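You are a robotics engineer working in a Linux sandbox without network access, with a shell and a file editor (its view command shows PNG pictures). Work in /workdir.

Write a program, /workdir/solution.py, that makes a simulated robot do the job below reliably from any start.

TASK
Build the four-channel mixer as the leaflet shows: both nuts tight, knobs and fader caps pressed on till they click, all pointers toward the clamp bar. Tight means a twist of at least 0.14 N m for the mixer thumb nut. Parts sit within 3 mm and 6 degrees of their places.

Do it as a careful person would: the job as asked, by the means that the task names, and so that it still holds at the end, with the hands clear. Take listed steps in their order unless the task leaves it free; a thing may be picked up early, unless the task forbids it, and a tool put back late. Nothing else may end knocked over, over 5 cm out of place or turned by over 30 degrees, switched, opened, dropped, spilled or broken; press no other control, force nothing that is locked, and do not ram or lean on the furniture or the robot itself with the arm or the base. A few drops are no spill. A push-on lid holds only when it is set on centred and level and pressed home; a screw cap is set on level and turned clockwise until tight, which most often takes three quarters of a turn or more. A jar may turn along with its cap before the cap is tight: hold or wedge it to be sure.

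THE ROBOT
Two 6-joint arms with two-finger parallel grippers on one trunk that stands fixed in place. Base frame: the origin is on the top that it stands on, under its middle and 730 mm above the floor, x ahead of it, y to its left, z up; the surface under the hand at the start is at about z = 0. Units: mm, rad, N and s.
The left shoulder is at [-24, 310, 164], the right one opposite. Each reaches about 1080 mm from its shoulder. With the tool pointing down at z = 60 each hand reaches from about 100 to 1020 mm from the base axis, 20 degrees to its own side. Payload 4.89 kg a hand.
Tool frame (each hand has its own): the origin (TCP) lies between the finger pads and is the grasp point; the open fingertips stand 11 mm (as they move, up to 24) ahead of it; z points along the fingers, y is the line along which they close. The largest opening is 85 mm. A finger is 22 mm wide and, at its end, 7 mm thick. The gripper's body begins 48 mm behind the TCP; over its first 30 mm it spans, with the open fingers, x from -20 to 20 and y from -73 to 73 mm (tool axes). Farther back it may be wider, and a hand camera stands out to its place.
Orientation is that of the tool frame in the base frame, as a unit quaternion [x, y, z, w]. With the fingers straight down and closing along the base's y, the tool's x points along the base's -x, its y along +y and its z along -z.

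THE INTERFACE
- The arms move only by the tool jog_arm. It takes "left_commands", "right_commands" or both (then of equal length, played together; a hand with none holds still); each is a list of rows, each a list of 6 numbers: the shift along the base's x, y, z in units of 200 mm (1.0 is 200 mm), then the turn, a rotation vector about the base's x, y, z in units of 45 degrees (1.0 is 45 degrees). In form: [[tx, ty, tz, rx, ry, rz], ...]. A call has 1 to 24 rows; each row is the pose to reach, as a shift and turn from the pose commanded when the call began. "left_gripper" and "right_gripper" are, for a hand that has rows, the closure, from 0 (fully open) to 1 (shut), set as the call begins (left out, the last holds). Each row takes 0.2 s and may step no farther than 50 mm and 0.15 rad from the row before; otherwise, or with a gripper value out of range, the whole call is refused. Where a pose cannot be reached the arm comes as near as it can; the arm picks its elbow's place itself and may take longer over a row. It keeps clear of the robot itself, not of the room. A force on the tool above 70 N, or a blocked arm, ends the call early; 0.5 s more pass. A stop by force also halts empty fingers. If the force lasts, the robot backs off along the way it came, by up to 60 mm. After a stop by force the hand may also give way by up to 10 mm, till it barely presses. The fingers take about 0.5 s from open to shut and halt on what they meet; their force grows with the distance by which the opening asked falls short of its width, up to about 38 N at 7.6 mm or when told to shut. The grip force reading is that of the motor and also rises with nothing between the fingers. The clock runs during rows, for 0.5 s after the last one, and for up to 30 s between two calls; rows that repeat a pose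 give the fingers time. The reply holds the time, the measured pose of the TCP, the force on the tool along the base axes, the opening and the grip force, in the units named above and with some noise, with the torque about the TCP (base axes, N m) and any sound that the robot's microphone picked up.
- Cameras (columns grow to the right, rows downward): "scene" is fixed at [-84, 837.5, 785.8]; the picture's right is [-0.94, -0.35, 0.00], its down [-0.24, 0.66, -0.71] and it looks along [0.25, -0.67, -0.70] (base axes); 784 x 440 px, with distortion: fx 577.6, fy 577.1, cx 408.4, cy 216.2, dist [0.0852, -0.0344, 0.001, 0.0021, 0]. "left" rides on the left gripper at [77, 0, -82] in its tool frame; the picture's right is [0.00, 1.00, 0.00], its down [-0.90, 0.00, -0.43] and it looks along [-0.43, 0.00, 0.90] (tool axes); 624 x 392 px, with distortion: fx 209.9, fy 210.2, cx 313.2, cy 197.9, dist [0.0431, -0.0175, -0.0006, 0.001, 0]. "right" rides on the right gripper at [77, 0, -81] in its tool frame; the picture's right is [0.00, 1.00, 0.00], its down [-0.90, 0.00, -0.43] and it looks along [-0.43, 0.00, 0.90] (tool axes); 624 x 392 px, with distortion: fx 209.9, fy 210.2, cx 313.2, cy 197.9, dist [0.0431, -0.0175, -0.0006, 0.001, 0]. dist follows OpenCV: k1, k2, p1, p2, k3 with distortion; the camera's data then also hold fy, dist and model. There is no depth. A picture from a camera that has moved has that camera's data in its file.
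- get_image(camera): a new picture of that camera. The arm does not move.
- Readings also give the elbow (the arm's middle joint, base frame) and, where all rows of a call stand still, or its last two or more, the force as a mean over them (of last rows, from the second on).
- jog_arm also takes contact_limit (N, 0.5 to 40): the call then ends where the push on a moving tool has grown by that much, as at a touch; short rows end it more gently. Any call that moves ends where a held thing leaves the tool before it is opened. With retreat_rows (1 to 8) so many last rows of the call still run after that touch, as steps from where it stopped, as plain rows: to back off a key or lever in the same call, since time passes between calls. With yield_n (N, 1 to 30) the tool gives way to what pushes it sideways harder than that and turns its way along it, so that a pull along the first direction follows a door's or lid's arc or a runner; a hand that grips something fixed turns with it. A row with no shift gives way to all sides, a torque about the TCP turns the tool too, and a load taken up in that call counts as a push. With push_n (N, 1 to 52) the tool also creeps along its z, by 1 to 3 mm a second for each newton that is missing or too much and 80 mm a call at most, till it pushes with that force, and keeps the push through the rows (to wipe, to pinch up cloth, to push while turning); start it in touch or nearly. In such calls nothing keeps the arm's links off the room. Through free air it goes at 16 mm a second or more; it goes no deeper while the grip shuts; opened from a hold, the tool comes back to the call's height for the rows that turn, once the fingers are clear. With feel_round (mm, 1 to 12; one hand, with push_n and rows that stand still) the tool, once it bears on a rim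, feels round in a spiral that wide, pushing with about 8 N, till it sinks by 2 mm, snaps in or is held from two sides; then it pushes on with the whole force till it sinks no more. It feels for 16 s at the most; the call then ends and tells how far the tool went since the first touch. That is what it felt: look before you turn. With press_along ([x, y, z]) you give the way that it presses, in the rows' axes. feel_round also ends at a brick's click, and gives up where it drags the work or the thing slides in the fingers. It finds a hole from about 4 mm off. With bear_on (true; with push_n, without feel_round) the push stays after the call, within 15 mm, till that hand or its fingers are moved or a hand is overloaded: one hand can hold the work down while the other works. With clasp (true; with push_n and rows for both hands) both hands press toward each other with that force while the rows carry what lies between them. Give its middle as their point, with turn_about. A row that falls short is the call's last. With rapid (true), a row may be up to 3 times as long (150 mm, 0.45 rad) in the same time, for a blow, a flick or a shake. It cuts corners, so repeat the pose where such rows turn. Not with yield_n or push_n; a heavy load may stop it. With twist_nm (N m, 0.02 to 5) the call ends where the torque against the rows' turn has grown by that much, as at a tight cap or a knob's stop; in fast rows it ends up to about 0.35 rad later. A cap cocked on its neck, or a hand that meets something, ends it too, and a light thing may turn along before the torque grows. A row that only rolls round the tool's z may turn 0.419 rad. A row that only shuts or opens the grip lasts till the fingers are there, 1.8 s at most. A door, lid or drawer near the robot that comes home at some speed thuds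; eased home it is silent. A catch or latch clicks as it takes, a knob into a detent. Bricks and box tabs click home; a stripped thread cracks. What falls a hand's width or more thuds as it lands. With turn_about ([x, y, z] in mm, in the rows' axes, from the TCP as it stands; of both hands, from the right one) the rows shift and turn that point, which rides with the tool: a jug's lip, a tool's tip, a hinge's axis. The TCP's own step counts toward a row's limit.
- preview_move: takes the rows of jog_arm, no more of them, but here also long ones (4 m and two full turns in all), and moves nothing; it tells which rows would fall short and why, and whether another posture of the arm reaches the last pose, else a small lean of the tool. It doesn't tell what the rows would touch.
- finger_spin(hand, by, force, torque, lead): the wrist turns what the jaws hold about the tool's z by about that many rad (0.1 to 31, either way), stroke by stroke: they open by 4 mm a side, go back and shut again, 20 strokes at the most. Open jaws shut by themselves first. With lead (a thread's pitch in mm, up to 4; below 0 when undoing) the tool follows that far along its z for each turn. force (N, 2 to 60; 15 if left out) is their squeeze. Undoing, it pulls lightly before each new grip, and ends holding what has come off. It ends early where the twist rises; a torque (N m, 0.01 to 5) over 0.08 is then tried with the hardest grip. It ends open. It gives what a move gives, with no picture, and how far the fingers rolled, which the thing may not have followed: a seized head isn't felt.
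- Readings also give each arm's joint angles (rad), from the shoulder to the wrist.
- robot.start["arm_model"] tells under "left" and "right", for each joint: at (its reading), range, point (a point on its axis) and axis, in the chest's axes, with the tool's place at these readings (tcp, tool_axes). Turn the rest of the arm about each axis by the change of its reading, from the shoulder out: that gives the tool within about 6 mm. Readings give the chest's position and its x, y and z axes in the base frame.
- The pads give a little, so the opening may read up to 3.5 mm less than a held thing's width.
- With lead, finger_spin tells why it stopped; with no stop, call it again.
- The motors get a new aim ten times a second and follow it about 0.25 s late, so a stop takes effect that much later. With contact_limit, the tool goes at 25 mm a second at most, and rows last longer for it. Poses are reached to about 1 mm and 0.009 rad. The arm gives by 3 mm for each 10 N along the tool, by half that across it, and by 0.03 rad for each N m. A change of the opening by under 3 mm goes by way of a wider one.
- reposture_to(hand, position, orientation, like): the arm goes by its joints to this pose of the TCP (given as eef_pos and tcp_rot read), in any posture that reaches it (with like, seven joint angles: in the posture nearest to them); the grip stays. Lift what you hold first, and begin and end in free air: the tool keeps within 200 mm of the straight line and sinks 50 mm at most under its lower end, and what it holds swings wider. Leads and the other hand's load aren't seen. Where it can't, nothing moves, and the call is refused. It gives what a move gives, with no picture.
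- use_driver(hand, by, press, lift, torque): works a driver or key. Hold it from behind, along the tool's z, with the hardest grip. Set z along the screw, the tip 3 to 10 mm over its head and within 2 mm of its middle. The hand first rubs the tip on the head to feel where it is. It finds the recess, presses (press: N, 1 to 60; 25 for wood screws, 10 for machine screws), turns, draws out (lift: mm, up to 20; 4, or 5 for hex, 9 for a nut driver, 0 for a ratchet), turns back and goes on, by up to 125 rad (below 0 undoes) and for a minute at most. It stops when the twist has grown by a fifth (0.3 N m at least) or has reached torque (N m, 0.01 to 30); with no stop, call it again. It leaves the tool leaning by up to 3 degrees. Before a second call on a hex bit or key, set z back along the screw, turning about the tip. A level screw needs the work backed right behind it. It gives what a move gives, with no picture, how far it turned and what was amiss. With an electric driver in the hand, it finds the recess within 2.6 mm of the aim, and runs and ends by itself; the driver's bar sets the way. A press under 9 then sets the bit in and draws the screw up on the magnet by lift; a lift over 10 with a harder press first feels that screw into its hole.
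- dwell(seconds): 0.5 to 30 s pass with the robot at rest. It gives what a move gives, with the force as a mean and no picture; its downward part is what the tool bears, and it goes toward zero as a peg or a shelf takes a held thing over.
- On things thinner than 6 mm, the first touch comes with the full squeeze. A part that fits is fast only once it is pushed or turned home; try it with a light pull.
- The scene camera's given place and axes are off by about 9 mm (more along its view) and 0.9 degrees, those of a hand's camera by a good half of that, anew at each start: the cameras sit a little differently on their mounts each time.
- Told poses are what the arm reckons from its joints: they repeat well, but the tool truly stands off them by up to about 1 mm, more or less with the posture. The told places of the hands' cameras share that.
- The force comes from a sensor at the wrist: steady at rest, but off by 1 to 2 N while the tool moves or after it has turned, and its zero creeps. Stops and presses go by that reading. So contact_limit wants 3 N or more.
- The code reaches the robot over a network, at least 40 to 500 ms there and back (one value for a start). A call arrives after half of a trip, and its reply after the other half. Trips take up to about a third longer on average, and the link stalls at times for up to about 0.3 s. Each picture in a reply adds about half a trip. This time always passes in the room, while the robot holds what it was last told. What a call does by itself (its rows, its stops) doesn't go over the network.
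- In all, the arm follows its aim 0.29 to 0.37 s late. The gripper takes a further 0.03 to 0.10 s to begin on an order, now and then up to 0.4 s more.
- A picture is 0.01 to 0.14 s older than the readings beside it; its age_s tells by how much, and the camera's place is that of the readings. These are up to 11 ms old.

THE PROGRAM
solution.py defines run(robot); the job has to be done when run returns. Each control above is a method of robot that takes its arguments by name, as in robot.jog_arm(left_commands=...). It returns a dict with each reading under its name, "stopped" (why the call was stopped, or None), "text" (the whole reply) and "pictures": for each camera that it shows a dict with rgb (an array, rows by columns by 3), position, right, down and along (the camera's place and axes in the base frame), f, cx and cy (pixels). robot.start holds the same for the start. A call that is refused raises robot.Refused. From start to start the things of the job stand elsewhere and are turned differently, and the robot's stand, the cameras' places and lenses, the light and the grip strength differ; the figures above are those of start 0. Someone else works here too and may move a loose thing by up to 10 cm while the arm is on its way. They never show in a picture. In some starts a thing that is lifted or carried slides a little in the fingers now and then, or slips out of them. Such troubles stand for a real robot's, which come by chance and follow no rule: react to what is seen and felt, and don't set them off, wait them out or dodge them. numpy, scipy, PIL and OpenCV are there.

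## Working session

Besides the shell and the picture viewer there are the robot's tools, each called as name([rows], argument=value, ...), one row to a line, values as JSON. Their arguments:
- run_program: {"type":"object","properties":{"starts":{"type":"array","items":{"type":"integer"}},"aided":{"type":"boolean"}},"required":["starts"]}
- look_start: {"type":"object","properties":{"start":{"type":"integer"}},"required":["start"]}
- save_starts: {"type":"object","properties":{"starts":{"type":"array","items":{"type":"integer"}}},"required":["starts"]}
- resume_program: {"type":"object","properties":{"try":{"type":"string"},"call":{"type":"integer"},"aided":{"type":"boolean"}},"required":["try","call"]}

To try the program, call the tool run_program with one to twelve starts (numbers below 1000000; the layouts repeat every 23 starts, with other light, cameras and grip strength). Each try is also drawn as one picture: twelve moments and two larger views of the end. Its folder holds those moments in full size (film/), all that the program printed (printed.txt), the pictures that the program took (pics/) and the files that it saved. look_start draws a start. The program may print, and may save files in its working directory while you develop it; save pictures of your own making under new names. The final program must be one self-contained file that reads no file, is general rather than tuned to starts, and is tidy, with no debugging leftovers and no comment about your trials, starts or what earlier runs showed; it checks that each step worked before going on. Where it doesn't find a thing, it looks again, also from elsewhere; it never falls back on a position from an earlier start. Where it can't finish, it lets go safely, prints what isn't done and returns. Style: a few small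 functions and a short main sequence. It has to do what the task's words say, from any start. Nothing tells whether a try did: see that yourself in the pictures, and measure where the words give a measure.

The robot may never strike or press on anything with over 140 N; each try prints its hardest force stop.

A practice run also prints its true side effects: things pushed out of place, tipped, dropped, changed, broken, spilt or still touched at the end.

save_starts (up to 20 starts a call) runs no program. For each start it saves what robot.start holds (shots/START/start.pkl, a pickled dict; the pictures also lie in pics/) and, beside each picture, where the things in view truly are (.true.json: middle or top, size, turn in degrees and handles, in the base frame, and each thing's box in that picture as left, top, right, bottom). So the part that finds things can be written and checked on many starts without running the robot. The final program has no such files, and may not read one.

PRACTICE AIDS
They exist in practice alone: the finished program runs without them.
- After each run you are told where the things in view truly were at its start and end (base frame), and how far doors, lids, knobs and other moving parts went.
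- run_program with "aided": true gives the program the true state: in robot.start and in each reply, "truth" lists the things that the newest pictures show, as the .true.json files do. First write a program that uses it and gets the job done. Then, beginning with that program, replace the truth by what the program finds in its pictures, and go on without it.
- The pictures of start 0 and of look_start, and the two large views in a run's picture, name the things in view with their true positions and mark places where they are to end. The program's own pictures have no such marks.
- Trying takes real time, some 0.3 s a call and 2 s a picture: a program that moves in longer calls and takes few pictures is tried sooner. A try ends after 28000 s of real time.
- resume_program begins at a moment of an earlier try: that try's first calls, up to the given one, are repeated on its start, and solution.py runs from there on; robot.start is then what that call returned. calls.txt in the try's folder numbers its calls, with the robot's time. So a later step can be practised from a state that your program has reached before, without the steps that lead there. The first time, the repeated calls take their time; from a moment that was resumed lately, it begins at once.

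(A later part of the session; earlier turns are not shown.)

```bash
cd /workdir; cat src/70_motion.py src/75_plan.py
```

```text
# ---------------------------------------------------------------- moving an arm

class Stuck(Exception):
    """The job can't go on."""


def tool(x, y, z, yaw=0.0, lean_x=0.0, lean_y=0.0):
    """A tool pose; at no yaw and no lean the fingers point down, with the camera on the robot's side."""
    return shift(x, y, z) @ turn(lean_x, lean_y) @ turn(z=yaw) @ DOWN


def above(pose, height):
    return shift(z=height) @ pose


class Arm:
    """One arm. While the other one works it waits at its home."""

    def __init__(self, robot, side, scene):
        self.robot, self.side, self.scene, self.other = robot, side, scene, None
        self.foot = np.add(robot.start["arm_model"][side]["point"][0], robot.start["chest position"])
        self.mount, self.clicked = np.eye(4), False
        self.load = self.hold = self.grip = None  # the kind of part in the hand, its pose in the tool frame, and how it was taken
        self.home = self.aim = View(robot.start["pictures"][side], side, self.mount, 85).tool
        self.bias = at(self.aim) - robot.start[f"{side}_eef_pos"]
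        self.read(robot.start)

    def read(self, reply):
        self.pose = shift(*reply[f"{self.side}_eef_pos"] + self.bias)
        self.pose[:3, :3] = Rotation.from_quat(reply[f"{self.side}_tcp_rot"]).as_matrix()
        self.gap, self.text = reply[f"{self.side}_finger_gap"], reply["text"]
        self.clicked |= any(line.startswith("heard") and ("snap" in line or "click" in line) for line in self.text.splitlines())
        if self.load and self.gap < self.grip.width - 4:
            self.load = None

    def look(self):
        view = View(self.robot.get_image(camera=self.side)["pictures"][self.side], self.side, self.mount, self.gap)
        self.aim = self.pose = view.tool
        return view

    def play(self, poses, gap=None, **options):
        """Takes the tool through the poses, a row each; tells whether it got to the end."""
        if gap is not None:
            options[f"{self.side}_gripper"] = 1 - gap / 85
        for first in range(0, len(poses), 24):
            rows = np.array(poses[first:first + 24])
            options[f"{self.side}_commands"] = np.c_[(at(rows) - at(self.aim)) / 200, rotvec(rows @ inv(self.aim)) / (pi / 4)].tolist()
            reply = self.robot.jog_arm(**options)
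            self.read(reply)
            stopped = reply["stopped"] or "out of reach" in self.text
            self.aim = self.pose if stopped or "push_n" in options else rows[-1]
            if stopped:
                return False
        return True

    def stay(self, rows=1, gap=None, **options):
        return self.play([self.aim] * rows, gap, **options)

    def coordinates(self, pose):
        """The arguments of tool() for a pose, with the yaw that the wrist can reach without unwinding."""
        x, y, _ = at(pose) - HAND * pose[:3, 2] - self.foot
        middle = np.arctan2(y, x) + np.sign(self.foot[1]) * np.arcsin(min(1, WRIST_OFFSET / np.hypot(x, y)))
        return (*at(pose), middle + wrap(heading(pose @ DOWN) - middle), *tilt(pose @ DOWN)[:2])

    def slide(self, goal, gap=None, **options):
        """Goes straight to a pose nearby."""
        return self.play([tool(*point) for point in between(self.coordinates(self.aim), self.coordinates(goal), 20, 0.1)], gap, **options)

    def balls(self, poses, gap):
        near, far, allowed = posture(self.foot, poses)
        return near, far, carried(poses, hand_balls(gap)), allowed

    def margin(self, poses, gap, solids, load=False):
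        """For each tool pose: the room to spare round the fingers, the load, the hand and the arm."""
        near, far, hand, allowed = self.balls(poses, gap)
        links, tips = np.concatenate([near[:, 6:], far], 1), finger_points(gap)
        if load:
            tips = np.r_[tips, carried(self.hold[None], self.load.balls)[0]]
        tips, other = carried(poses, tips), np.concatenate(self.other.balls(self.other.home[None], 50)[:3], 1)
        coarse = [room_around(hand, solids) - 4, room_around(links, solids) - 8,
                  room_between(np.concatenate([hand, tips[:, 1:40:5]], 1), near) - 28, room_between(np.concatenate([links, hand], 1), other) - 32]
        return np.where(allowed, np.minimum(room_around(tips, solids) - 1.2, 2 * np.min(coarse, 0)), -99)

    def route(self, goal, gap):
        """The legs of a short, free way to the goal, or None. Near its ends it may be as narrow as they are."""
        solids, gaps = self.scene.solids(), {round(self.gap), round(gap)}

        def margin(points):
            return np.min([self.margin(np.array([tool(*point) for point in points]), width, solids, self.load) for width in gaps], 0)

        def exits(here):
            firsts = [[], [self.coordinates(tool(*here) @ shift(z=-70))]] + [[(*here[:2], z, *here[3:])] for z in (105, 135, 165, 230) if z > here[2] + 5]
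            seconds = [(x, y, z, here[3], 0, 0) for x, y, z in ((320, here[1], 200), (320, 0.6 * here[1], 130), (300, 0, 200))]
            return [[here, *first] for first in firsts] + [[here, *first, second] for first in firsts[:3] for second in seconds]

        @lru_cache(None)
        def free(a, b):
            points = between(a, b, 12, 0.08)
            away = norm((points[:, None] - ends) * (1, 1, 0, 60, 150, 150), axis=2)
            return (margin(points) >= np.minimum(12, (narrowest + 0.1 * away).min(1))).all()

        def length(corners):
            steps = np.diff(corners, axis=0)
            return np.maximum(norm(steps[:, :3], axis=1), 200 * norm(steps[:, 3:], axis=1)).sum() + 60 * len(corners)

        ends = [self.coordinates(self.aim), self.coordinates(goal)]
        narrowest = margin(ends) - 2
        for corners in sorted((out + back[::-1] for out in exits(ends[0]) for back in exits(ends[1])), key=length):
            legs = list(zip(corners, corners[1:]))
            if narrowest[1] > -4 and all(free(*leg) for leg in legs[-1:] + legs):
                return legs

    def go(self, goal, gap=None):
        """Goes to the goal round whatever is in the way; tells whether it got there."""
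        if norm(at(self.other.aim) - at(self.other.home)) > 8 and not self.other.go(self.other.home, 0):
            raise Stuck(f"the {self.other.side} arm can't make way")
        for _ in range(3):
            legs, pace = self.route(goal, self.gap if gap is None else gap), (45, 0.14) if self.load else (55, 0.33)
            if not legs:
                break
            if self.play([tool(*point) for a, b in legs for point in (*between(a, b, *pace), b)], gap, rapid=not self.load):
                return True
            if not self.load or "left the tool" not in self.text:
                break
        return False

    def settle_at(self, home):
        if not self.go(home, 0):
            raise Stuck(f"the {self.side} arm can't get out of the way")
        self.home = home


def between(a, b, step, swing):
    """Even steps from one set of tool coordinates to another."""
    change = np.subtract(b, a)
    count = int(max(norm(change[:3]) / step, (abs(change[3]) + norm(change[4:])) / swing)) + 1
    return np.linspace(a, b, count + 1)[1:]


# ---------------------------------------------------------------- planning

HOVER = 36  # height over a grip from which the hand looks and comes down
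Grip = namedtuple("Grip", "cost arm pose width opening")  # pose: the tool in the part's frame
Move = namedtuple("Move", "grip place station")  # to a place in the case's frame, or else to a free spot, as the part lying there


def awkwardness(arm, poses, gap, solids):
    """A cost for working at each tool pose, coming from above; infinite where there is no room."""
    margins = arm.margin(np.concatenate([above(poses, height) for height in (0, HOVER / 2, HOVER)]), gap, solids).reshape(3, -1)
    cost = np.arccos(np.minimum(-poses[:, 2, 2], 1)) - 0.3 * np.minimum(margins.min(0), 3) - 0.04 * np.minimum(margins[2], 25)
    return np.where(margins.min(0) > 0, cost + 0.004 * np.maximum(norm(at(poses) - arm.foot, axis=1), 550), np.inf)


def finger_places(kind, pose, solids, straight):
    """Cost, tool pose in the part's frame, width and opening of the best place for the fingers at each handle and lean."""
    offsets = np.array([(0, 0)] if straight else list(product((0, 3, -3, 6, -6), (0, 2, -1.5, -3, -4.5))))
    leans = [(0, 0)] if straight else product(np.arange(-12, 12) * pi / 12, (0, 0.15, -0.15, 0.3, -0.3))
    for handle, (lean, skew) in product(kind.handles, leans):
        depth = handle.depth + abs(skew) * handle.width / 2 - tip_reach(handle.width)
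        nominal = handle.frame @ turn(y=lean) @ turn(x=skew) @ DOWN @ shift(z=depth)
        if (straight and handle.cost) or (pose @ nominal)[2, 2] > -0.45:
            continue
        tools, options = np.array([nominal @ shift(aside, 0, deeper) for aside, deeper in offsets]), []
        for extra, penalty in ((12, 0), (6, 0.4)):
            opened, shut = finger_points(handle.width + extra), finger_points(handle.width)
            room = room_around(carried(pose @ tools, np.r_[opened, shut]), solids) - 1.3
            own = room_around(carried(tools, np.r_[opened, hand_balls(handle.width)]), [(np.eye(4), kind.shape.solids)]) - 1
            overhang = np.clip(kind.shape.corners[:, 2].min() - apply(tools, shut[:, :3])[..., 2].min(1), 0, 5)
            cost = handle.cost + penalty + 5 * abs(skew) + 0.05 * abs(offsets[:, 0]) + 0.25 * abs(offsets[:, 1]) + 0.25 * overhang
            options += [(cost[i] - 0.3 * min(room[i], 3), cost[i], tools[i], handle.width, handle.width + extra) for i in np.flatnonzero((room > 0) & (own > 0))]
        if options:
            yield min(options, key=lambda option: option[0])[1:]


def grips(cell, part, pose, straight):
    """The ways for either arm to take a part that lies at this pose, the best first; if straight, only those fit for building."""
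    found, solids = [], cell.scene.solids(part)
    for cost, place, width, opening in finger_places(part.kind, pose, cell.scene.solids(part, at(pose)), straight):
        both = np.array([place, place @ turn(z=pi)])
        for arm in cell.arms:
            for grip, extra in zip(both, awkwardness(arm, pose @ both, opening, solids)):
                if extra < np.inf:
                    found.append(Grip(cost + extra + effort(arm, arm.aim, pose @ grip) + cell.distrust(pose @ grip), arm, grip, width, opening))
    return sorted(found, key=lambda grip: grip.cost)


def effort(arm, start, goal):
    change = np.subtract(arm.coordinates(goal), arm.coordinates(start))
    return 0.0008 * norm(change[:3]) + 0.12 * norm(change[3:])


def direct_move(cell, part, pose, step):
    """The best move that takes a part from this pose right to its place, or None."""
    options, solids = [], cell.scene.solids(part)
    for grip in grips(cell, part, pose, True)[:12]:
        places = step.place @ np.array(part.kind.twins)
        tools = above(cell.scene.case @ places @ grip.pose, part.kind.drop + 1.5)
        for place, goal, cost in zip(places, tools, awkwardness(grip.arm, tools, grip.width + 6, solids)):
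            if cost < np.inf:
                options.append((grip.cost + cost + effort(grip.arm, pose @ grip.pose, goal), Move(grip, place, None)))
    return min(options, key=lambda option: option[0])[1] if options else None


def stations(cell, part, grip, rest):
    """Free, level places where a part in this grip can be laid down in this way, the best first."""
    scene, kind, random = cell.scene, part.kind, np.random.default_rng(0)
    tools = rest.turns @ grip.pose
    turns = rest.turns[(tools[:, 2, 2] < -0.45) & (abs(tools[:, 2, 1]) < 0.35)]
    if not len(turns):
        return []
    poses = turns[random.integers(len(turns), size=1500)]
    poses[:, :3, 3] = apply(scene.bench, random.uniform((-170, -380, 0), (70, 380, 0), (len(poses), 3)))
    ground = scene.floor(at(poses))
    poses[:, 2, 3] = ground - apply(poses, kind.shape.corners)[..., 2].min(1)
    poses = poses[~scene.uneven(kind, poses, 20) & (ground < 10)]
    room = room_around(carried(poses, kind.balls), scene.things(part) + [(scene.case, CASE_HULL)] + TRUNK)
    poses, room = poses[room > 16][:80], room[room > 16][:80]
    if not len(poses):
        return []
    cost = awkwardness(grip.arm, above(poses @ grip.pose, 5), grip.width + 12, scene.solids(part)) - 0.03 * room
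    cost += [effort(grip.arm, part.pose @ grip.pose, pose @ grip.pose) + 0.002 * norm(at(pose) - at(scene.case)) for pose in poses]
    return [Part(kind, poses[i], rest) for i in np.argsort(cost) if cost[i] < np.inf]


def first_move(cell, part, pose, step, stops):
    """The first move of a way to the part's place on which it is laid down so many times, or None."""
    if not stops:
        return direct_move(cell, part, pose, step)
    for grip in grips(cell, part, pose, False)[:40]:
        for station in stations(cell, part, grip, part.kind.rests[stops - 1])[:3]:
            if first_move(cell, part, station.pose, step, stops - 1):
                return Move(grip, None, station)


def drag_move(cell, part):
    """A move that slides a part under the shut fingertips to where it can be gripped, or None."""
    scene, kind, solids = cell.scene, part.kind, cell.scene.solids(part)
    poses = np.array([shift(*reach * spin[:3, 0]) for reach in (30, 60) for spin in spins(12)]) @ part.pose
    room = [room_around(carried(above(part.pose + f * (poses - part.pose), 3), kind.balls), solids) for f in (0.25, 0.5, 0.75, 1)]
    poses = poses[(np.min(room, 0) > 0.5) & ~scene.uneven(kind, poses, 18)]
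    top = np.r_[at(part.pose)[:2], apply(part.pose, kind.shape.corners)[:, 2].max()]
    tools = np.array([tool(0, 0, 0, yaw, *lean * spin[:2, 0]) for yaw in np.arange(8) * pi / 4 for spin in spins(8) for lean in (0, 0.25, 0.5)])
    for pose, tips in zip(tools, apply(tools, finger_points(0)[:, :3])):
        pose[:3, 3] = top - tips[tips[:, 2] < tips[:, 2].min() + 0.5].mean(0)
    options = []
    for pose in sorted(poses, key=lambda pose: -room_around(carried(pose[None], kind.balls), scene.things(part))[0])[:8]:
        for grip, arm in product(grips(cell, part, pose, False)[:1], cell.arms):
            costs = sum(awkwardness(arm, above(shift(*way) @ tools, 4), 0, solids) for way in (np.zeros(3), at(pose) - at(part.pose)))
            costs += [cell.distrust(pose) for pose in tools]
            options.append(Move(Grip(costs.min() + grip.cost, arm, inv(part.pose) @ tools[costs.argmin()], 0, 0), None, Part(kind, pose, part.rest)))
    return min((move for move in options if move.grip.cost < np.inf), key=lambda move: move.grip.cost, default=None)


def plan(cell, part, step):
    """A part goes right to its place if it can; else it is first stood up in the open, and before that laid there on its side."""
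    for stops in range(3 if part.pose[2, 2] < 0.8 else 2):
        if move := first_move(cell, part, part.pose, step, stops):
            return move
    return drag_move(cell, part)


def vantage(cell, point, direction):
    """An arm and a tool pose for a close view of a point, about from this direction; or None."""
    options, solids = [], cell.scene.solids()
    leans = [(0, 0)] + [0.45 * spin[:2, 0] for spin in spins(6)]
    ways = [(spin @ turn(y=slant))[:3, 2] for spin in spins(12) for slant in (0.45, 0.8)]
    for arm in cell.arms:
        poses, costs = [], []
        for yaw, lean in product(np.arange(-6, 6) * pi / 6, leans):
            pose = tool(0, 0, 0, yaw, *lean)
            camera = pose @ CAMERAS[arm.side]
            for way in ways:
                right, down, along = -way @ camera[:3, :3]
                if abs(right) < 0.7 * along and -0.5 * along < down < 0.03 * along:
                    poses.append(shift(*point + 180 * way - at(camera)) @ pose)
                    costs.append(4 * norm(way - direction) + effort(arm, arm.aim, poses[-1]))
        costs = np.where(arm.margin(np.array(poses), 0, solids) > 14, costs, np.inf)
        clear = (i for i in np.argsort(costs) if costs[i] < np.inf and not hidden(cell.scene.fixtures(), at(poses[i] @ CAMERAS[arm.side]), point[None])[0])
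        options += [(costs[i], arm, poses[i]) for i in islice(clear, 1)]
    return min(options, key=lambda option: option[0])[1:] if options else None
```

```bash
cd /workdir; cat src/80_work.py; cat dev/logwrap.py tools/mk.py
```

```text
# ---------------------------------------------------------------- looking round

class Cell:
    """The robot's two arms and what they know."""

    def __init__(self, robot):
        self.scene, self.failures = Scene(), []
        self.arms = left, right = [Arm(robot, side, self.scene) for side in ("left", "right")]
        left.other, right.other = right, left

    def distrust(self, pose):
        """A cost for a grip like one that has failed."""
        return 1.5 * sum(norm(at(pose) - at(failed)) < 15 and norm(rotvec(inv(pose) @ failed)) < 0.2 for failed in self.failures)


def spot_case(scene, view):
    """The case's pose in a view, found by its row of coloured labels, or None."""
    sketch = scene.assembly(10)
    poses = np.array([shift(x, 0, FACE) @ turn(z=yaw) for x in range(200, 400, 3) for yaw in np.linspace(-0.3, 0.3, 13)])
    poses = np.array([shift(y=y) for y in range(-260, 260, 4)])[:, None] @ poses
    labels = view.pixels(apply(inv(view.pose) @ poses, np.array([block.centre for block in CASE_FRAME if block.colour])))
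    colours = sum(np.minimum(sample(likeness(view.logs, colour), labels[:, :, i]), 0.2) for i, colour in enumerate(CHANNELS))
    poses = poses.reshape(-1, 4, 4)[np.argsort(-colours.ravel())[:1000]]
    spread = np.array([4, 4, 6, 0, 0, 0.02])
    cases = [fit(sketch, climb(sketch, pose, [view], spread), [view], spread) for pose in poses[np.argsort(-rating(sketch, poses, [view]))[:5]]]
    case = max(cases, key=lambda pose: agreement(sketch, pose, [view])[0])
    return case if agreement(sketch, case, [view])[0] > 0.5 else None


def find_case(cell):
    """Draws the hands back from the wall, finds the case and sends the arms to either side of it."""
    scene, (left, right) = cell.scene, cell.arms
    for arm in cell.arms:
        arm.settle_at(tool(320, at(arm.aim)[1], 260))
    right.settle_at(tool(330, -430, 260))
    for y, yaw in ((0, 0), (-80, 0.5), (100, -0.5)):
        left.settle_at(tool(320, y, 240, yaw))
        if (case := spot_case(scene, left.look())) is not None:
            scene.case = shift(*at(case)[:2], FACE) @ turn(z=heading(case))
            scene.bench = above(scene.case, -FACE)
            return
    raise Stuck("the case isn't in sight")


def solve_mount(scene, views, sightings):
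    """The case's pose and the camera's mounting error that best fit these views of the case and of the shut finger pads."""
    rows = np.vstack([np.c_[np.eye(3)[:, :2], -view.told[:3, :3]] for view in views])
    x, y, *offset = np.linalg.lstsq(rows, np.concatenate([at(case) - [0, 0, FACE] for case in sightings]), rcond=None)[0]
    guess, shape = shift(x, y, FACE) @ turn(z=np.median([heading(case) for case in sightings])), scene.assembly()
    spread = [9, 9, 0.01, 0.001, 0.001, 0.1, 4, 4, 8, 0.01, 0.01, 0.01]
    terms = [(view, shape, lambda v, change: inv(v.told @ nudge(change[6:])) @ guess @ nudge(change)) for view in views]
    change = adjust(terms, spread, (6, 4, 3, 2, 2), np.r_[np.zeros(6), offset, np.zeros(3)])
    for view in map(copy, views):
        view.free = np.ones_like(view.free)
        terms.append((view, Shape(SHUT_PADS, 1), lambda v, change: inv(v.told @ nudge(change[6:])) @ v.tool))
    change = adjust(terms, spread, (3, 2, 2), change)
    return guess @ nudge(change), nudge(change[6:])


def calibrate(arm):
    """Finds how the camera truly sits on this hand, from views of the case from several sides."""
    scene, side, views, sightings = arm.scene, np.sign(arm.foot[1]), [], []
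    for x, y, z, yaw in ((0, 0, 170, 110), (0, 0, 170, -10), (0, 0, 170, -130), (37, 50, 120, 0), (0, 0, 150, -70), (10, 0, 150, 50)):
        if arm.go(shift(*at(scene.bench)) @ tool(x, side * y, z, side * radians(yaw)), 0):
            view = arm.look()
            if (case := spot_case(scene, view)) is not None:
                views.append(view)
                sightings.append(case)
        if len(views) >= 4:
            case, mount = solve_mount(scene, views, sightings)
            for view in views:
                view.correct(mount)
            if agreement(scene.assembly(), case, views)[0] > 0.65:
                scene.case, scene.bench, arm.mount = case, above(case, -FACE), mount
                return
    raise Stuck(f"the {arm.side} camera's views of the case don't agree")


def lookouts(arm, yaw=0.0):
    """Tool poses from which this arm's camera covers its side of the table."""
    middle = at(arm.scene.bench)[1]
    places = {"left": [(190, 110, 190, 0.26), (320, middle + 230, 200, 0.26), (340, middle + 410, 200, 0.17)],
              "right": [(430, middle - 70, 190, 0), (190, -130, 190, 0.26), (290, middle - 270, 190, 0.26),
                        (430, middle - 340, 190, 0), (330, middle - 490, 190, 0.17)]}
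    return [tool(min(x, 380) if yaw else x, y, z, yaw, 0, lean) for x, y, z, lean in places[arm.side]]


def survey(cell):
    """Calibrates both cameras, measures the board and finds the loose parts."""
    scene, views = cell.scene, []
    for arm in cell.arms:
        calibrate(arm)
        views += [arm.look() for pose in lookouts(arm) if arm.go(pose, 0)]
        arm.settle_at(tool(330, at(scene.bench)[1] + 400 * np.sign(arm.foot[1]), 250))
    scene.bench = fit(Shape([BOARD], 6), scene.bench, [view.among([(scene.case, CASE_HULL)]) for view in views], [2, 2, 0, 0, 0, 0.005])
    scene.search(views)


def find(cell, kind):
    """The loose parts of this kind; if none is known, looks over the table again, each round from other sides."""
    scene, views, last = cell.scene, [], at(max(cell.arms, key=lambda arm: norm(at(arm.aim) - at(arm.home))).aim)
    for yaw in (0, 1.2, -1.2, 2.3):
        for arm, pose in sorted(((arm, pose) for arm in cell.arms for pose in lookouts(arm, yaw)), key=lambda pair: norm(at(pair[1]) - last)):
            if parts := [part for part in scene.loose if part.kind is kind]:
                return sorted(parts, key=lambda part: -part.score - part.pose[2, 2] - part.studied)
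            if arm.go(pose, 0):
                views.append(arm.look())
                scene.search(views[-3:], LIKELY if yaw else 0.45)
    raise Stuck(f"no loose {kind.name} is in sight")


def study(cell, part):
    """Looks at a part that isn't standing upright from both of its ends."""
    for sense in (1, -1):
        way = unit(sense * unit(part.pose[:3, 2] * [1, 1, 0]) + [0, 0, 1]) if sense > 0 else way * [-1, -1, 1]
        arm, pose = vantage(cell, at(part.pose), way) or (None, None)
        if arm and arm.go(pose, 0) and not (part := cell.scene.review(arm.look(), part)):
            return
    part.studied = True


# ---------------------------------------------------------------- handling parts

def let_go(arm, extra=6):
    """Opens the fingers a little and lifts them clear."""
    arm.load = None
    arm.stay(2, min(85, arm.gap + extra))
    arm.slide(above(arm.aim, HOVER))


def come_down(cell, part, grip):
    """Looks at a part from just above and lowers the hand most of the way; gives the part as it is seen now, or None."""
    arm, scene, planned = grip.arm, cell.scene, part.pose @ grip.pose
    if not arm.go(above(planned, HOVER), grip.opening):
        return cell.failures.append(planned)
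    if not (part := scene.review(arm.look(), part)):
        return None
    twins = part.pose @ np.array(part.kind.twins)
    part.pose = twins[norm(rotvec(twins @ grip.pose @ inv(planned)), axis=1).argmin()]
    goal = part.pose @ grip.pose
    if norm(at(goal) - at(planned)) > 5 or norm(rotvec(goal @ inv(planned))) > 0.3 or arm.margin(goal[None], grip.opening, scene.solids(part))[0] < -1:
        return None
    return part if arm.slide(above(goal, 22)) else cell.failures.append(planned)


def fetch(cell, part, grip):
    """Takes a part and lifts it; tells whether it is in the hand."""
    if not (part := come_down(cell, part, grip)):
        return False
    arm, goal = grip.arm, part.pose @ grip.pose
    if arm.slide(goal, contact_limit=8) and arm.stay(1, 0) and -3 < arm.gap - grip.width < 2.5:
        cell.scene.loose.remove(part)
        arm.load, arm.hold, arm.grip = part.kind, inv(grip.pose), grip
        arm.slide(above(goal, HOVER))
    else:
        let_go(arm, max(0, grip.opening - arm.gap))
    if not arm.load:
        cell.failures.append(goal)
    return bool(arm.load)


def drag(cell, part, move):
    """Presses on a part with the shut fingertips and slides it into the open."""
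    arm, way = move.grip.arm, at(move.station.pose) - at(part.pose)
    if part := come_down(cell, part, move.grip):
        cell.failures.append(part.pose @ move.grip.pose)
        arm.slide(above(arm.aim, -25), contact_limit=4)
        arm.play([shift(*way * f) @ arm.aim for f in np.r_[0, 0, np.linspace(0, 1, 10)]], push_n=8)
        arm.slide(above(arm.aim, HOVER + 10), 50)
        cell.scene.loose[cell.scene.loose.index(part)] = move.station
        cell.scene.review(arm.look(), move.station)


def measure_hold(arm, view):
    """Finds how the load sits in the fingers, where it may have slid or turned; tells whether the view shows it there."""
    kind, taken, options = arm.load, inv(arm.grip.pose), []
    spin, slip = 0.3 if kind in KNOBS.values() else 0.015, 3.5 + kind.radius / 20
    for hold, spread, handicap in ((taken, [1.5, 0.5, 0, 0, 0, spin], 0), (taken, [slip, 0.5, 0, 0, 0, spin], 0.02),
                                   (arm.hold, [slip, 0.5, 4, 0, 0, spin], 0.05), (arm.hold, [slip, 0.5, 4, spin / 5, min(0.25, 8 / kind.radius), spin], 0.08)):
        pose = fit(kind.shape, climb(kind.sketch, view.tool @ hold, [view], np.array(spread), view.tool), [view], spread, view.tool)
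        options.append((agreement(kind.shape, pose, [view])[0] - handicap, pose))
    score, pose = max(options, key=lambda option: option[0])
    if score > LIKELY:
        arm.hold = inv(view.tool) @ pose
    return score > LIKELY


def set_down(cell, arm, station=None):
    """Lays the load down at a free spot."""
    held = Part(arm.load, arm.aim @ arm.hold)
    spare = (part for rest in held.kind.rests[:2] for part in stations(cell, held, arm.grip, rest)[:3])
    for part in chain([station] if station else [], spare):
        arrived = arm.go(above(part.pose @ arm.grip.pose, 20))
        if not arm.load:
            return
        if arrived:
            measure_hold(arm, arm.look())
            goal = above(part.pose @ inv(arm.hold), 20)
            if (norm(at(goal) - at(arm.aim)) < 4 and norm(rotvec(goal @ inv(arm.aim))) < 0.1) or not arm.go(goal):
                goal = arm.aim
            part.pose = above(goal @ arm.hold, at(part.pose)[2] - at(goal @ arm.hold)[2])
            arm.slide(above(part.pose @ inv(arm.hold), -1.5), contact_limit=4)
            let_go(arm, 12)
            return cell.scene.loose.append(part)
    raise Stuck(f"there is no room to lay the {held.kind.name} down")


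def line_up(cell, arm, place):
    """Brings the load over its place, seeing both in one picture; gives the tool pose that seats it, or None."""
    scene, kind = cell.scene, arm.load
    for _ in range(4):
        if not arm.go(above(scene.case @ place @ inv(arm.hold), kind.rise)) or not arm.load:
            return None
        view = arm.look()
        if not measure_hold(arm, view) or not scene.follow_case(view, [(view.tool @ arm.hold, kind.shape.solids)]):
            return None
        goal = scene.case @ place @ inv(arm.hold)
        if goal[2, 2] > (-0.998 if kind is NUT else -0.95) or arm.margin(above(goal, kind.drop + 2)[None], arm.gap, scene.solids())[0] < -1:
            return None
        if norm(at(above(goal, kind.rise)) - at(arm.aim)) < 3 and norm(rotvec(goal @ inv(arm.aim))) < 0.08:
            return goal if arm.slide(above(goal, kind.rise - 5)) else None


def lower(arm, goal):
    """Lowers the load till it bears; gives how far it stays above its seat."""
    arm.aim, arm.clicked = arm.pose, False
    heights = np.linspace(at(arm.pose)[2] - at(goal)[2] - 2, -1, 2)
    arm.play([above(goal, height) for height in heights], contact_limit=4)
    return at(arm.pose)[2] - at(goal)[2]


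def feel_in(arm, goal, push):
    """Feels round for the seat; gives how far the load stays above it."""
    arm.stay(2, push_n=push, feel_round=3)
    return at(arm.pose)[2] - at(goal)[2]


def lay_in(arm, goal):
    slack = arm.load.drop + 2.5
    return lower(arm, goal) < slack or feel_in(arm, goal, 10) < slack


def press_on(arm, goal):
    lower(arm, goal)
    if not arm.clicked:
        arm.stay(4, push_n=20)
    if not arm.clicked:
        feel_in(arm, goal, 22)
    return arm.clicked


def free_yaws(arm, pose):
    """The range of yaws round a pose through which the open hand can turn."""
    x, y, z, yaw = arm.coordinates(pose)[:4]
    yaws = yaw + np.arange(-56, 57) * 0.1
    blocked = arm.margin(np.array([tool(x, y, z, angle) for angle in yaws]), 31, arm.scene.solids()) < 1.5
    return yaws[:56][blocked[:56]].max(initial=yaws[0]) + 0.2, yaws[57:][blocked[57:]].min(initial=yaws[-1]) - 0.2


def screw_on(arm, goal):
    """Starts a nut on its stud, runs it down in long strokes with a grip so light that it slips at the end, and tightens it."""
    lower(arm, goal)
    if feel_in(arm, goal, 8) > 5.8:
        return False
    start, stud, (low, high) = arm.aim, at(arm.pose @ arm.hold)[:2], free_yaws(arm, above(goal, 2))
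    turned = max(0, arm.coordinates(start)[3] - low)
    arm.play([shift(*stud) @ turn(z=-angle) @ shift(*-stud) @ start for angle in np.arange(0, min(turned, 2.5) + 0.01, 0.14)], push_n=5)
    arm.load, height = None, at(goal)[2] + 3
    arm.stay(2, 31)
    arm.aim = arm.pose
    for _ in range(int(np.ceil((THREAD - min(turned, 2.5)) / (high - low)))):
        arm.play([arm.aim] + [tool(*stud, height, angle) for angle in np.linspace(arm.coordinates(arm.aim)[3], high, 15)], 31)
        sunk = max(height - PITCH * (high - low) / (2 * pi), at(goal)[2] - 1)
        forth, height = [tool(*stud, *point) for point in np.linspace((height, high), (sunk, low), 15)], sunk
        if not arm.play(forth[:1] + forth, 19) or arm.gap < 20.3:
            return False
    for _ in range(8):
        arm.read(arm.robot.finger_spin(hand=arm.side, by=4, force=20, torque=0.24, lead=PITCH))
        arm.aim = arm.pose
        if "rose to the torque" in arm.text:
            return True
    return False


def sits_right(scene, step, view):
    """Whether a view shows the part all the way down in its place and pointing the right way."""
    place, kind = scene.case @ step.place, step.kind
    views = [view.among([(scene.case, CASE_FRAME[:3])] + scene.things(near=at(place)))]
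    spread = np.array([0.3, 0.3, 2, 0, 0, kind.level[5] * (kind is not NUT)])
    pose = fit(kind.shape, climb(kind.sketch, place, views, spread), views, spread)
    return agreement(kind.shape, pose, views)[0] > LIKELY and norm(at(pose) - at(place)) < 3 and norm(rotvec(pose @ inv(place))) < radians(6)


def build_in(cell, step, move):
    """Puts the load in its place and lets go; tells whether it is seen to sit there."""
    arm, scene = move.grip.arm, cell.scene
    seat = screw_on if step.kind is NUT else press_on if step.kind.radius < 20 else lay_in
    for _ in range(3):
        if (goal := line_up(cell, arm, move.place)) is None:
            return False
        seated = seat(arm, goal)
        if seated or not arm.load:
            let_go(arm)
            view = arm.look()
            scene.follow_case(view, [(scene.case @ step.place, step.kind.shape.solids)])
            return sits_right(scene, step, view) and seated
        arm.slide(above(goal, step.kind.rise))
    return False


def do_step(cell, step):
    """Brings one part to its place, by way of free spots if it lies badly."""
    for _ in range(14):
        parts = find(cell, step.kind)
        if parts[0].pose[2, 2] < 0.98 and not parts[0].studied:
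            study(cell, parts[0])
            continue
        part, move = next(((part, move) for part in parts if (move := plan(cell, part, step))), (None, None))
        if not move:
            raise Stuck(f"no hand can get at the {step.kind.name}")
        if not move.grip.width:
            drag(cell, part, move)
        elif fetch(cell, part, move.grip) and not move.station and build_in(cell, step, move):
            return cell.scene.built.append(step)
        if move.grip.arm.load:
            set_down(cell, move.grip.arm, move.station)
    raise Stuck(f"the {step.kind.name} won't go to its place")


def withdraw(cell):
    """Lays down what a hand still holds and takes the hands away from the work."""
    for arm in cell.arms:
        with suppress(Stuck, arm.robot.Refused):
            if arm.load:
                arm.slide(above(arm.aim, -at(arm.aim)[2]), contact_limit=4)
                let_go(arm, 12)
            if norm(at(arm.aim) - at(arm.home)) > 8:
                arm.go(arm.home)


def run(robot):
    cell = Cell(robot)
    try:
        find_case(cell)
        survey(cell)
        for step in STEPS:
            do_step(cell, step)
        print("The mixer is built.")
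    except (Stuck, robot.Refused) as trouble:
        print(f"Stopped: {trouble}. Not done: {', '.join(step.kind.name for step in STEPS[len(cell.scene.built):])}.")
    withdraw(cell)


# ================================================================ dev logging
import pickle, time, traceback, base64, sys
np.set_printoptions(precision=2, suppress=True, linewidth=200)
_F = open('log.txt', 'w'); _PICS = {}; _STATES = {}; _S = dict(n=0, clock=0, truth=[], cell=None)
_KINDS = {s.kind.name: s.kind for s in STEPS}
def _log(*a): print(*a, file=_F, flush=True)
def _pp(P): return '[%.1f %.1f %.1f y%.0f t%.0f]' % (*at(P), np.degrees(heading(P)), np.degrees(norm(tilt(P))))
def _tp(P): return '[%.1f %.1f %.1f y%.0f t%.0f]' % (*at(P), np.degrees(heading(P @ DOWN)), np.degrees(norm(tilt(P @ DOWN))))
def _err(kind, P):
    tr = [t for t in _S['truth'] if 'tilt' in t and t['name'].replace(' mixer', '').replace(' channel', '').replace('mixer ', '') == kind.name]
    if not tr: return ''
    c = at(P @ shift(z=-8 if 'strip' in kind.name else 0)); t = min(tr, key=lambda t: norm(c - t['centre'])); e = c - t['centre']
    if norm(e) > 25: return 'E(far)'
    per = 360 / len(kind.twins); dy = 0 if t['tilt'] > 30 else (np.degrees(heading(P)) - t['yaw'] - 90 + per / 2) % per - per / 2
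    return 'E(%.1f %.1f %.1f y%.1f T%.0f)' % (*e, dy, t['tilt'])
def _state(cell):
    sc = cell.scene
    return dict(n=_S['n'], case=sc.case, bench=sc.bench, built=len(sc.built), loose=[(p.kind.name, p.pose, p.score, p.studied, [getattr(v, 'n', 0) for v in p.views]) for p in sc.loose],
                arms=[{k: (v.name if k == 'load' and v else v) for k, v in vars(a).items() if k not in ('robot', 'scene', 'other')} for a in cell.arms])
class _Proxy:
    def __init__(s, robot): s.r, s.start, s.Refused = robot, robot.start, robot.Refused
    def __getattr__(s, name):
        def call(**a):
            who = '>'.join(f.name for f in traceback.extract_stack()[:-1] if f.name in _WHO)
            r = getattr(s.r, name)(**a); _S['n'] += 1
            if name == 'get_image':
                _S['truth'] = r.get('truth', []); _S['pic'] = r['pictures'][a['camera']]
                _log(_S['n'], 'PIC', a['camera'], who); return r
            side = a.get('hand') or ('left' if 'left_commands' in a else 'right'); _S['clock'] = r['clock']
            P = shift(*r[side + '_eef_pos']); P[:3, :3] = Rotation.from_quat(r[side + '_tcp_rot']).as_matrix()
            extra = ' | '.join(l for l in r['text'].split('\n') if l and not l.startswith(('left_', 'right_', 'chest', 'clock', 'left joints', 'right joints')))
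            opts = ' '.join('%s=%s' % (k, len(v) if k.endswith('commands') else round(85 * (1 - v), 1) if k.endswith('gripper') else v) for k, v in a.items() if k != 'rapid').replace(side + '_', '').replace('commands', 'n').replace('gripper', 'g')
            _log(_S['n'], '%.0fs' % r['clock'], side[0], who, opts, _tp(P), 'gap', r[side + '_finger_gap'], 'F', r[side + '_force'], 'Tz', r[side + '_torque'][2], extra[:330])
            return r
        return call
_WHO = {k for k, v in globals().items() if callable(v) and getattr(v, '__module__', None) == __name__ and not k.startswith('_')} - {'run', 'do_step', 'build_in'} | {'go'}
def _hook(owner, name, after, before=None):
    if (name not in owner) if isinstance(owner, dict) else not hasattr(owner, name): return
    old = owner[name] if isinstance(owner, dict) else getattr(owner, name)
    def new(*a, **k):
        if before: before(*a)
        t = time.process_time(); r = old(*a, **k); t = time.process_time() - t
        try: msg = after(r, *a)
        except Exception: msg = 'LOGERR ' + traceback.format_exc()[-200:]
        if msg is not None: _log('   #', name, msg, '(%.0fs cpu)' % t if t > 3 else '')
        return r
    if isinstance(owner, dict): owner[name] = new
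    else: setattr(owner, name, new)
def _look(v, arm):
    v.n = _S['n']; _PICS[v.n] = dict(side=arm.side, gap=arm.gap, pic={k: x for k, x in _S['pic'].items() if k != 'rgb'}, truth=_S['truth'], state=_state(_S['cell']))
def _part(p): return p and '%s %s s%.2f %s' % (p.kind.name, _pp(p.pose), p.score, _err(p.kind, p.pose))
def _case(sc):
    t = [t for t in _S['truth'] if 'case' in t['name']]
    return '%.1f %.1f %.2f' % (*at(sc.case)[:2], np.degrees(heading(sc.case))) + (' true %s %s' % (t[0].get('centre', t[0].get('top'))[:2], t[0].get('yaw')) if t else '')
def _begin(cell, step):
    _STATES[len(cell.scene.built)] = _state(cell); _log('=== STEP', len(cell.scene.built), step.kind.name, 'call', _S['n'], 't', _S['clock']); _dump()
def _dump(): pickle.dump((_PICS, _STATES), open('dev.pkl', 'wb'))
_G = globals()
_hook(Arm, 'look', _look)
_hook(Arm, 'route', lambda r, arm, goal, gap: None if r else 'NONE %s -> %s' % (_tp(arm.aim), _tp(goal)))
_hook(Cell, '__init__', lambda r, cell, robot: _S.update(cell=cell))
_hook(Scene, 'admit', lambda r, sc, p: _part(p) if p in sc.loose else None)
_hook(Scene, 'review', lambda r, sc, v, p: '%s -> %s missing %s' % (_part(p), bool(r), [k.name for k in sc.missing().elements()]))
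_hook(Scene, 'follow_case', lambda r, sc, *a: '%s %s' % (r, _case(sc)))
_hook(_G, 'survey', lambda r, cell: 'missing %s' % [k.name for k in cell.scene.missing().elements()])
_hook(_G, 'plan', lambda m, cell, p, step: _part(p) + (' NOPLAN' if not m else ' %s w%s o%s c%.1f %s -> %s' % (m.grip.arm.side, m.grip.width, m.grip.opening, m.grip.cost, _tp(p.pose @ m.grip.pose), 'place' if m.station is None else _pp(m.station.pose))))
_hook(_G, 'fetch', lambda r, *a: 'OK' if r else 'FAILED')
_hook(_G, 'measure_hold', lambda r, arm, v, *a: '%s %s %s %s %s' % (r, at(arm.hold), np.degrees(rotvec(arm.hold @ inv(_S['hold']))).round(1), _pp(v.tool @ arm.hold), _err(arm.load, v.tool @ arm.hold)), lambda arm, *a: _S.update(hold=arm.hold))
_hook(_G, 'line_up', lambda r, *a: 'FAILED' if r is None else _tp(r))
for _k in ('lay_in', 'press_on', 'screw_on', 'build_in'): _hook(_G, _k, lambda r, *a: 'OK' if r else 'FAILED')
_hook(_G, 'sits_right', lambda r, sc, step, *a: '%s %s' % ('OK' if r else 'FAILED', _err(step.kind, sc.case @ step.place)))
_hook(_G, 'do_step', lambda *a: None, _begin)
_run = run
RESUME = None
def _restore(cell, robot):
    st = pickle.loads(base64.b64decode(RESUME)); _S['n'] = st['n']; _S['cell'] = cell
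    sc = cell.scene = Scene(); cell.failures = []; sc.case, sc.bench = st['case'], st['bench']; sc.built = list(STEPS[:st['built']])
    for name, pose, score, studied, _ in st['loose']:
        sc.loose.append(Part(_KINDS[name], pose, min(_KINDS[name].rests, key=lambda r: abs(r.turns[:, 2, :3] - pose[2, :3]).sum(1).min()), [], score)); sc.loose[-1].studied = studied
    cell.arms = []
    for d in st['arms']:
        a = Arm.__new__(Arm); vars(a).update(d); a.robot, a.scene = robot, sc; cell.arms.append(a)
    cell.arms[0].other, cell.arms[1].other = cell.arms[::-1]
LAST = 99
def run(robot):
    if RESUME:
        Cell.__init__ = _restore; _G['find_case'] = _G['survey'] = lambda cell: None
    inner = do_step
    def step_(cell, step):
        if len(cell.scene.built) >= LAST: raise Stuck('dev stop')
        if not any(step is s for s in cell.scene.built): inner(cell, step)
    _G['do_step'] = step_
    try: _run(_Proxy(robot))
    except Exception: _log(traceback.format_exc()); print(traceback.format_exc()[-600:])
    _dump(); print('calls', _S['n'], 'clock', _S['clock'], 'cpu', round(time.process_time()))
"""mk.py [clean] [resume RUN STEP] [last N] [extra FILE]"""
import sys,glob,pickle,base64
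a=sys.argv[1:];s=''.join(open(f).read() for f in sorted(glob.glob('/workdir/src/*.py')))
if 'clean' not in a:
    w=open('/workdir/dev/logwrap.py').read()
    if 'resume' in a:
        i=a.index('resume');st=pickle.load(open(f'/workdir/runs/{a[i+1]}/dev.pkl','rb'))[1][int(a[i+2])];print('call',st['n'])
        w=w.replace('RESUME = None','RESUME = %r'%base64.b64encode(pickle.dumps(st)))
    if 'last' in a: w=w.replace('LAST = 99','LAST = '+a[a.index('last')+1])
    s+=w
    if 'extra' in a: s+=open(a[a.index('extra')+1]).read()
open('/workdir/solution.py','w').write(s);compile(s,'s','exec');print(len(s.splitlines()),'lines')
```

```bash
cd /workdir; python tools/mk.py; ls runs; cat tools/lg.sh; cat tools/lib.py; cat tools/inv.py; cat tools/ed.py
```

```text
1436 lines
002_start1
004_start0
005_start0
006_start0
007_start0
008_start0
009_start0
010_start0
011_start0
012_start0
012_start21
012_start8
012_start9
013_start1
013_start10
013_start11
013_start12
013_start13
013_start2
013_start23
013_start3
013_start4
013_start5
013_start6
013_start7
014_start14
014_start15
014_start16
014_start17
014_start18
014_start19
014_start20
014_start22
015_start12
015_start20
015_start3
015_start7
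016_start3
016_start7
#!/bin/bash
# lg.sh RUN from to [width]
awk -v a=$2 -v b=$3 '/^[0-9]/{n=$1} n>=a && n<=b' /workdir/runs/$1/log.txt | grep -v "# admit" | sed -e 's/stopped in row \([0-9]*\) ([a-z]* hand): the force on the tool changed by as much as was asked.*/CONTACT r\1/' -e 's/; the commanded pose.*//' -e 's/contact_limit/cl/' -e 's/ tool went since the first touch//' | cut -c1-${4:-230}
import os;os.environ['OMP_NUM_THREADS']=os.environ['OPENBLAS_NUM_THREADS']='1'
import sys,glob,pickle,time,re
import numpy as np,cv2
np.set_printoptions(precision=2,suppress=True,linewidth=200)
_src=''.join(open(f).read() for f in sorted(glob.glob('/workdir/src/*.py')))
open('/tmp/built.py','w').write(_src);cv2.setNumThreads(1)
exec(compile(_src,'/tmp/built.py','exec'))
def load(d):
    if not d.startswith(('runs','/')): d='runs/'+d
    return pickle.load(open('/workdir/'+d+'/log.pkl','rb'))
def toolpose(r,side):
    p=shift(*r[side+'_eef_pos']);p[:3,:3]=Rotation.from_quat(r[side+'_tcp_rot']).as_matrix();return p
def told(p):
    T=shift(*p['position']);T[:3,:3]=Rotation.from_matrix(np.c_[p['right'],p['down'],p['along']]).as_matrix();return T
try: NOM=pickle.load(open('/tmp/nom.pkl','rb'))
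except Exception:
    NOM={}
    for side in ('left','right'):
        A=np.array([inv(toolpose(r,side))@told(r['pictures'][side]) for r in (pickle.load(open(f'/workdir/shots/{k}/start.pkl','rb')) for k in range(40))])
        print(side,at(A).mean(0),at(A).std(0),np.degrees(rotvec(A)).mean(0),np.degrees(rotvec(A)).std(0));NOM[side]=nudge(np.r_[at(A).mean(0),rotvec(A).mean(0)])
    pickle.dump(NOM,open('/tmp/nom.pkl','wb'))
def mkview(l,mount=np.eye(4)):
    v=View(l[2]['pictures'][l[1]],l[1],mount,l[3][l[1]+'_finger_gap']);v.raw=l[2]['pictures'][l[1]]['rgb'];v.side=l[1];v.tag=l[0];v.truth=l[2].get('truth',[]);return v
def draw(view,items,ctr=None,half=None,sc=2,text='',gamma=0.8,mask=False):
    raw=getattr(view,'raw',None)
    if raw is None: raw=np.uint8(view.rgb)
    if ctr is None: c=np.array([311.5,195.5]);hw=np.array([312,196])
    else: c=view.pixels(apply(inv(view.pose),np.array([ctr],float)))[0];hw=np.array([half,half])
    M=np.array([[-sc,0,(c[0]+hw[0])*sc],[0,-sc,(c[1]+hw[1])*sc]]);size=tuple(int(k) for k in 2*hw*sc)
    im=cv2.warpAffine(raw,M,size,flags=cv2.INTER_CUBIC);im=(255*(im/255)**gamma).astype('u1')
    if mask: im[cv2.Canny(np.uint8(cv2.warpAffine(view.free,M,size)*255),50,100)>0]=(255,0,255)
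    for shape,pose in items:
        m=view.match(shape,inv(view.pose)@pose,2)
        if not m: continue
        for q,s,o in zip((m.found-m.offset[:,None]*m.across)@M[:,:2].T+M[:,2],m.strength,m.offset):
            cv2.circle(im,(int(round(q[0])),int(round(q[1]))),1 if sc>1.5 else 0,(0,255,255) if s>0.3 and abs(o)<1 else (255,0,255),-1)
    cv2.putText(im,text,(3,12),0,0.42,(0,0,0),3);cv2.putText(im,text,(3,12),0,0.42,(255,255,0),1)
    return im
def tile(ims,cols,out='/workdir/view/a.png'):
    ims=list(ims)
    while len(ims)%cols: ims.append(np.zeros_like(ims[0]))
    cv2.imwrite(out,np.vstack([np.hstack(ims[i:i+cols]) for i in range(0,len(ims),cols)])[:,:,::-1])
CY={s:32 for s in range(23)};CY.update({5:-18,16:-18,6:-68,14:-68,21:-68,8:-118,9:82})
def calib(s,L,side,shape=None,pads=None):
    CASE=shape or Shape(CASE_FRAME+list(SLOTS.values()),3)
    V=[mkview(l) for l in L if l[0]=='cal' and l[1]==side];P=shift(293,CY[s%23],54)
    T=[(v,CASE,lambda v,c:inv(v.told@nudge(c[6:]))@P@nudge(c)) for v in V]
    c=adjust(T,[3,3,.01,.0001,.0001,.001,1,1,1,.001,.001,.001],(14,12,10,8,5))
    c=adjust(T,[9,9,.01,.001,.001,.1,4,4,8,.01,.01,.01],(5,3,2,2,2),c)
    if pads:
        for v in V: v.free[:]=1
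        c=adjust(T+[(v,pads,lambda v,c:inv(v.told@nudge(c[6:]))@v.tool) for v in V],[9,9,.01,.001,.001,.1,4,4,8,.01,.01,.01],(3,2,2),c)
    for v in V: v.correct(nudge(c[6:]))
    return P@nudge(c),nudge(c[6:]),V,c
def ortho(v,P,x0,x1,y0,y1,z,s):
    Y,X=np.meshgrid(np.arange(y1,y0,-s),np.arange(x1,x0,-s));uv=v.pixels(apply(inv(v.pose)@P,np.stack([X,Y,0*X+z],-1)))
    return cv2.remap(v.raw,np.float32(uv),None,cv2.INTER_CUBIC)
SURV={int(d.split('start')[1])%23:d for d in sorted(glob.glob('runs/01[234]_start*',root_dir='/workdir'))}
def short(n): return n.replace(' mixer','').replace(' channel','').replace('mixer thumb ','').replace('fader ','').replace('clamp ','')
def wire(view,solids,im,sc=1,col=(255,0,255)):
    for P,bl in solids:
        for b in bl:
            for a,c,*_ in block_edges(b):
                pts=apply(inv(view.pose)@P,np.linspace(a,c,max(2,int(norm(a-c)/6))))
                ok=(pts[:,2]>5)&(np.hypot(pts[:,0],pts[:,1])<1.85*pts[:,2])
                for q in view.pixels(pts[ok]):
                    x,y=int(round((623-q[0])*sc)),int(round((391-q[1])*sc))
                    if 0<=x<im.shape[1] and 0<=y<im.shape[0]: im[y,x]=col
    return im
def truepose(t):
    n=t['name'];c=t['centre']
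    if 'strip' in n: return shift(*c)@turn(z=radians(t['yaw']+90))@shift(z=8)
    if 'nut' in n: return shift(*c)@turn(z=radians(t['yaw']))
    return shift(*c)@turn(z=radians(t['yaw']+90))
def blocks_of(n):
    if 'strip' in n: return strip_blocks(n.split()[0])
    if 'knob' in n: return knob_blocks(n.split()[0])
    return BAR_BLOCKS if 'bar' in n else NUT_BLOCKS if 'nut' in n else CAP_BLOCKS
PADS_=Shape([box(-8.7,8.7,s*0.5,s*6,-11.7,24.3,'any') for s in(-1,1)],1)

KINDS={s.kind.name:s.kind for s in STEPS}
def kindof(n): return KINDS[n.replace(' mixer','').replace(' channel','').replace('mixer ','')]
def compare(kind,P,truth):
    tr=[t for t in truth if 'tilt' in t and 'case' not in t['name'] and 'leaflet' not in t['name'] and 'board' not in t['name'] and kindof(t['name']) is kind]
    if not tr: return None
    c=at(P@shift(z=-8 if 'strip' in kind.name else 0));t=min(tr,key=lambda t:norm(c-t['centre']));e=c-t['centre']
    if norm(e)>18: return None
    per=360/len(kind.twins);dy=0 if t['tilt']>30 or kind is NUT else (np.degrees(heading(P))-t['yaw']-90+per/2)%per-per/2
    return np.r_[e,dy,np.degrees(np.arccos(P[2,2].clip(-1,1))),t['tilt']]

@lru_cache(None)
def devlog(run): return pickle.load(open(f'/workdir/runs/{run}/dev.pkl','rb'))
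def pic(run,n):
    d=devlog(run)[0][n];side=d['side'];st=d['state'];a=st['arms'][side=='right']
    fs=sorted(glob.glob(f'/workdir/runs/{run}/pics/*.png'),key=lambda f:int(os.path.basename(f).split('_')[0]));ks=sorted(devlog(run)[0]);f=fs[ks.index(n)-len(ks)];assert side in f
    raw=cv2.imread(f)[:,:,::-1].copy()
    P=devlog(run)[0];mount=P[max(P)]['state']['arms'][side=='right']['mount']
    v=View(dict(d['pic'],rgb=raw),side,mount,d['gap']);v.raw,v.truth,v.side,v.n,v.arm,v.state=raw,d['truth'],side,n,a,st;return v
def scene_of(st,run=None):
    sc=Scene();sc.case,sc.bench,sc.built=st['case'],st['bench'],list(STEPS[:st['built']])
    for name,pose,score,studied,vs in st['loose']:
        p=Part(KINDS[name],pose);p.score,p.studied,p.vs=score,studied,vs;sc.loose.append(p)
    return sc
def show(run,ns,cols=2,sc=1.25,over=True):
    ims=[]
    for n in ns:
        v=pic(run,n);s=scene_of(v.state);it=[(p.kind.shape,p.pose) for p in s.loose]
        if v.arm['load']: it.append((KINDS[v.arm['load']].shape,v.tool@v.arm['hold']))
        ims.append(draw(v,it if over else [],sc=sc,text=str(n)))
    tile(ims,cols)
exec(open('/workdir/tools/lib.py').read())
CAL,TR=pickle.load(open('dev/cal.pkl','rb'))
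for s in map(int,sys.argv[1:]):
  L=load(SURV[s]);sc=Scene();t0=time.time();M={};msg=''
  c=spot_case(sc,mkview([l for l in L if l[0]=='first'][0]))
  if c is None or norm(at(c)[:2]-(293,CY[s]))>15: msg+=' FIRST %s'%(c is not None and at(c))
  for side in('left','right'):
    V=[mkview(l) for l in L if l[0]=='cal' and l[1]==side];S=[spot_case(sc,v) for v in V]
    if any(x is None for x in S): msg+=' unseen %s'%[x is None for x in S]
    case,M[side]=solve_mount(sc,[v for v,x in zip(V,S) if x is not None],[x for x in S if x is not None])
    d=norm(at(M[side])-at(CAL[s,side][1]))
    if d>0.5: msg+=' mount %.1f'%d
  sc.case,sc.bench=case,above(case,-FACE);t1=time.time()
  V=[mkview(l,M[l[1]]) for l in L if l[0]=='survey']
  sc.bench=fit(Shape([BOARD],6),sc.bench,[v.among([(sc.case,CASE_HULL)]) for v in V],[2,2,0,0,0,.005])
  sc.search(V)
  for p in sc.loose:
    e=compare(p.kind,p.pose,TR[s])
    if e is None:
      if p.kind is not CAP or p.score<0.45: msg+='\n    ? %s %.2f %s'%(p.kind.name,p.score,at(p.pose).round())
    elif norm(e[:3])>3 or abs(e[3])>15 or abs(e[4]-e[5])>(8 if p.kind.radius<20 else 2.5) or p.score<.42: msg+='\n    %s %.2f %s'%(p.kind.name,p.score,e.round(1))
  pickle.dump((sc.case,sc.bench,[(p.kind.name,p.pose,p.score) for p in sc.loose]),open(f'dev/scene{s}.pkl','wb'))
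  print(s,'t',round(t1-t0),round(time.time()-t1),(at(sc.bench)[:2]-(293,CY[s])).round(1),np.degrees(heading(sc.bench)).round(2),[k.name for k in sc.missing().elements()] or '',msg,flush=True)
def sub(p,a,b):
    p='/workdir/src/'+p if '/' not in p else p
    s=open(p).read();assert s.count(a)==1,(s.count(a),a);open(p,'w').write(s.replace(a,b))
def between(p,a,b,new):
    p='/workdir/src/'+p if '/' not in p else p
    s=open(p).read();i=s.index(a);j=s.index(b,i+1) if b else len(s);open(p,'w').write(s[:i]+new+s[j:])
```

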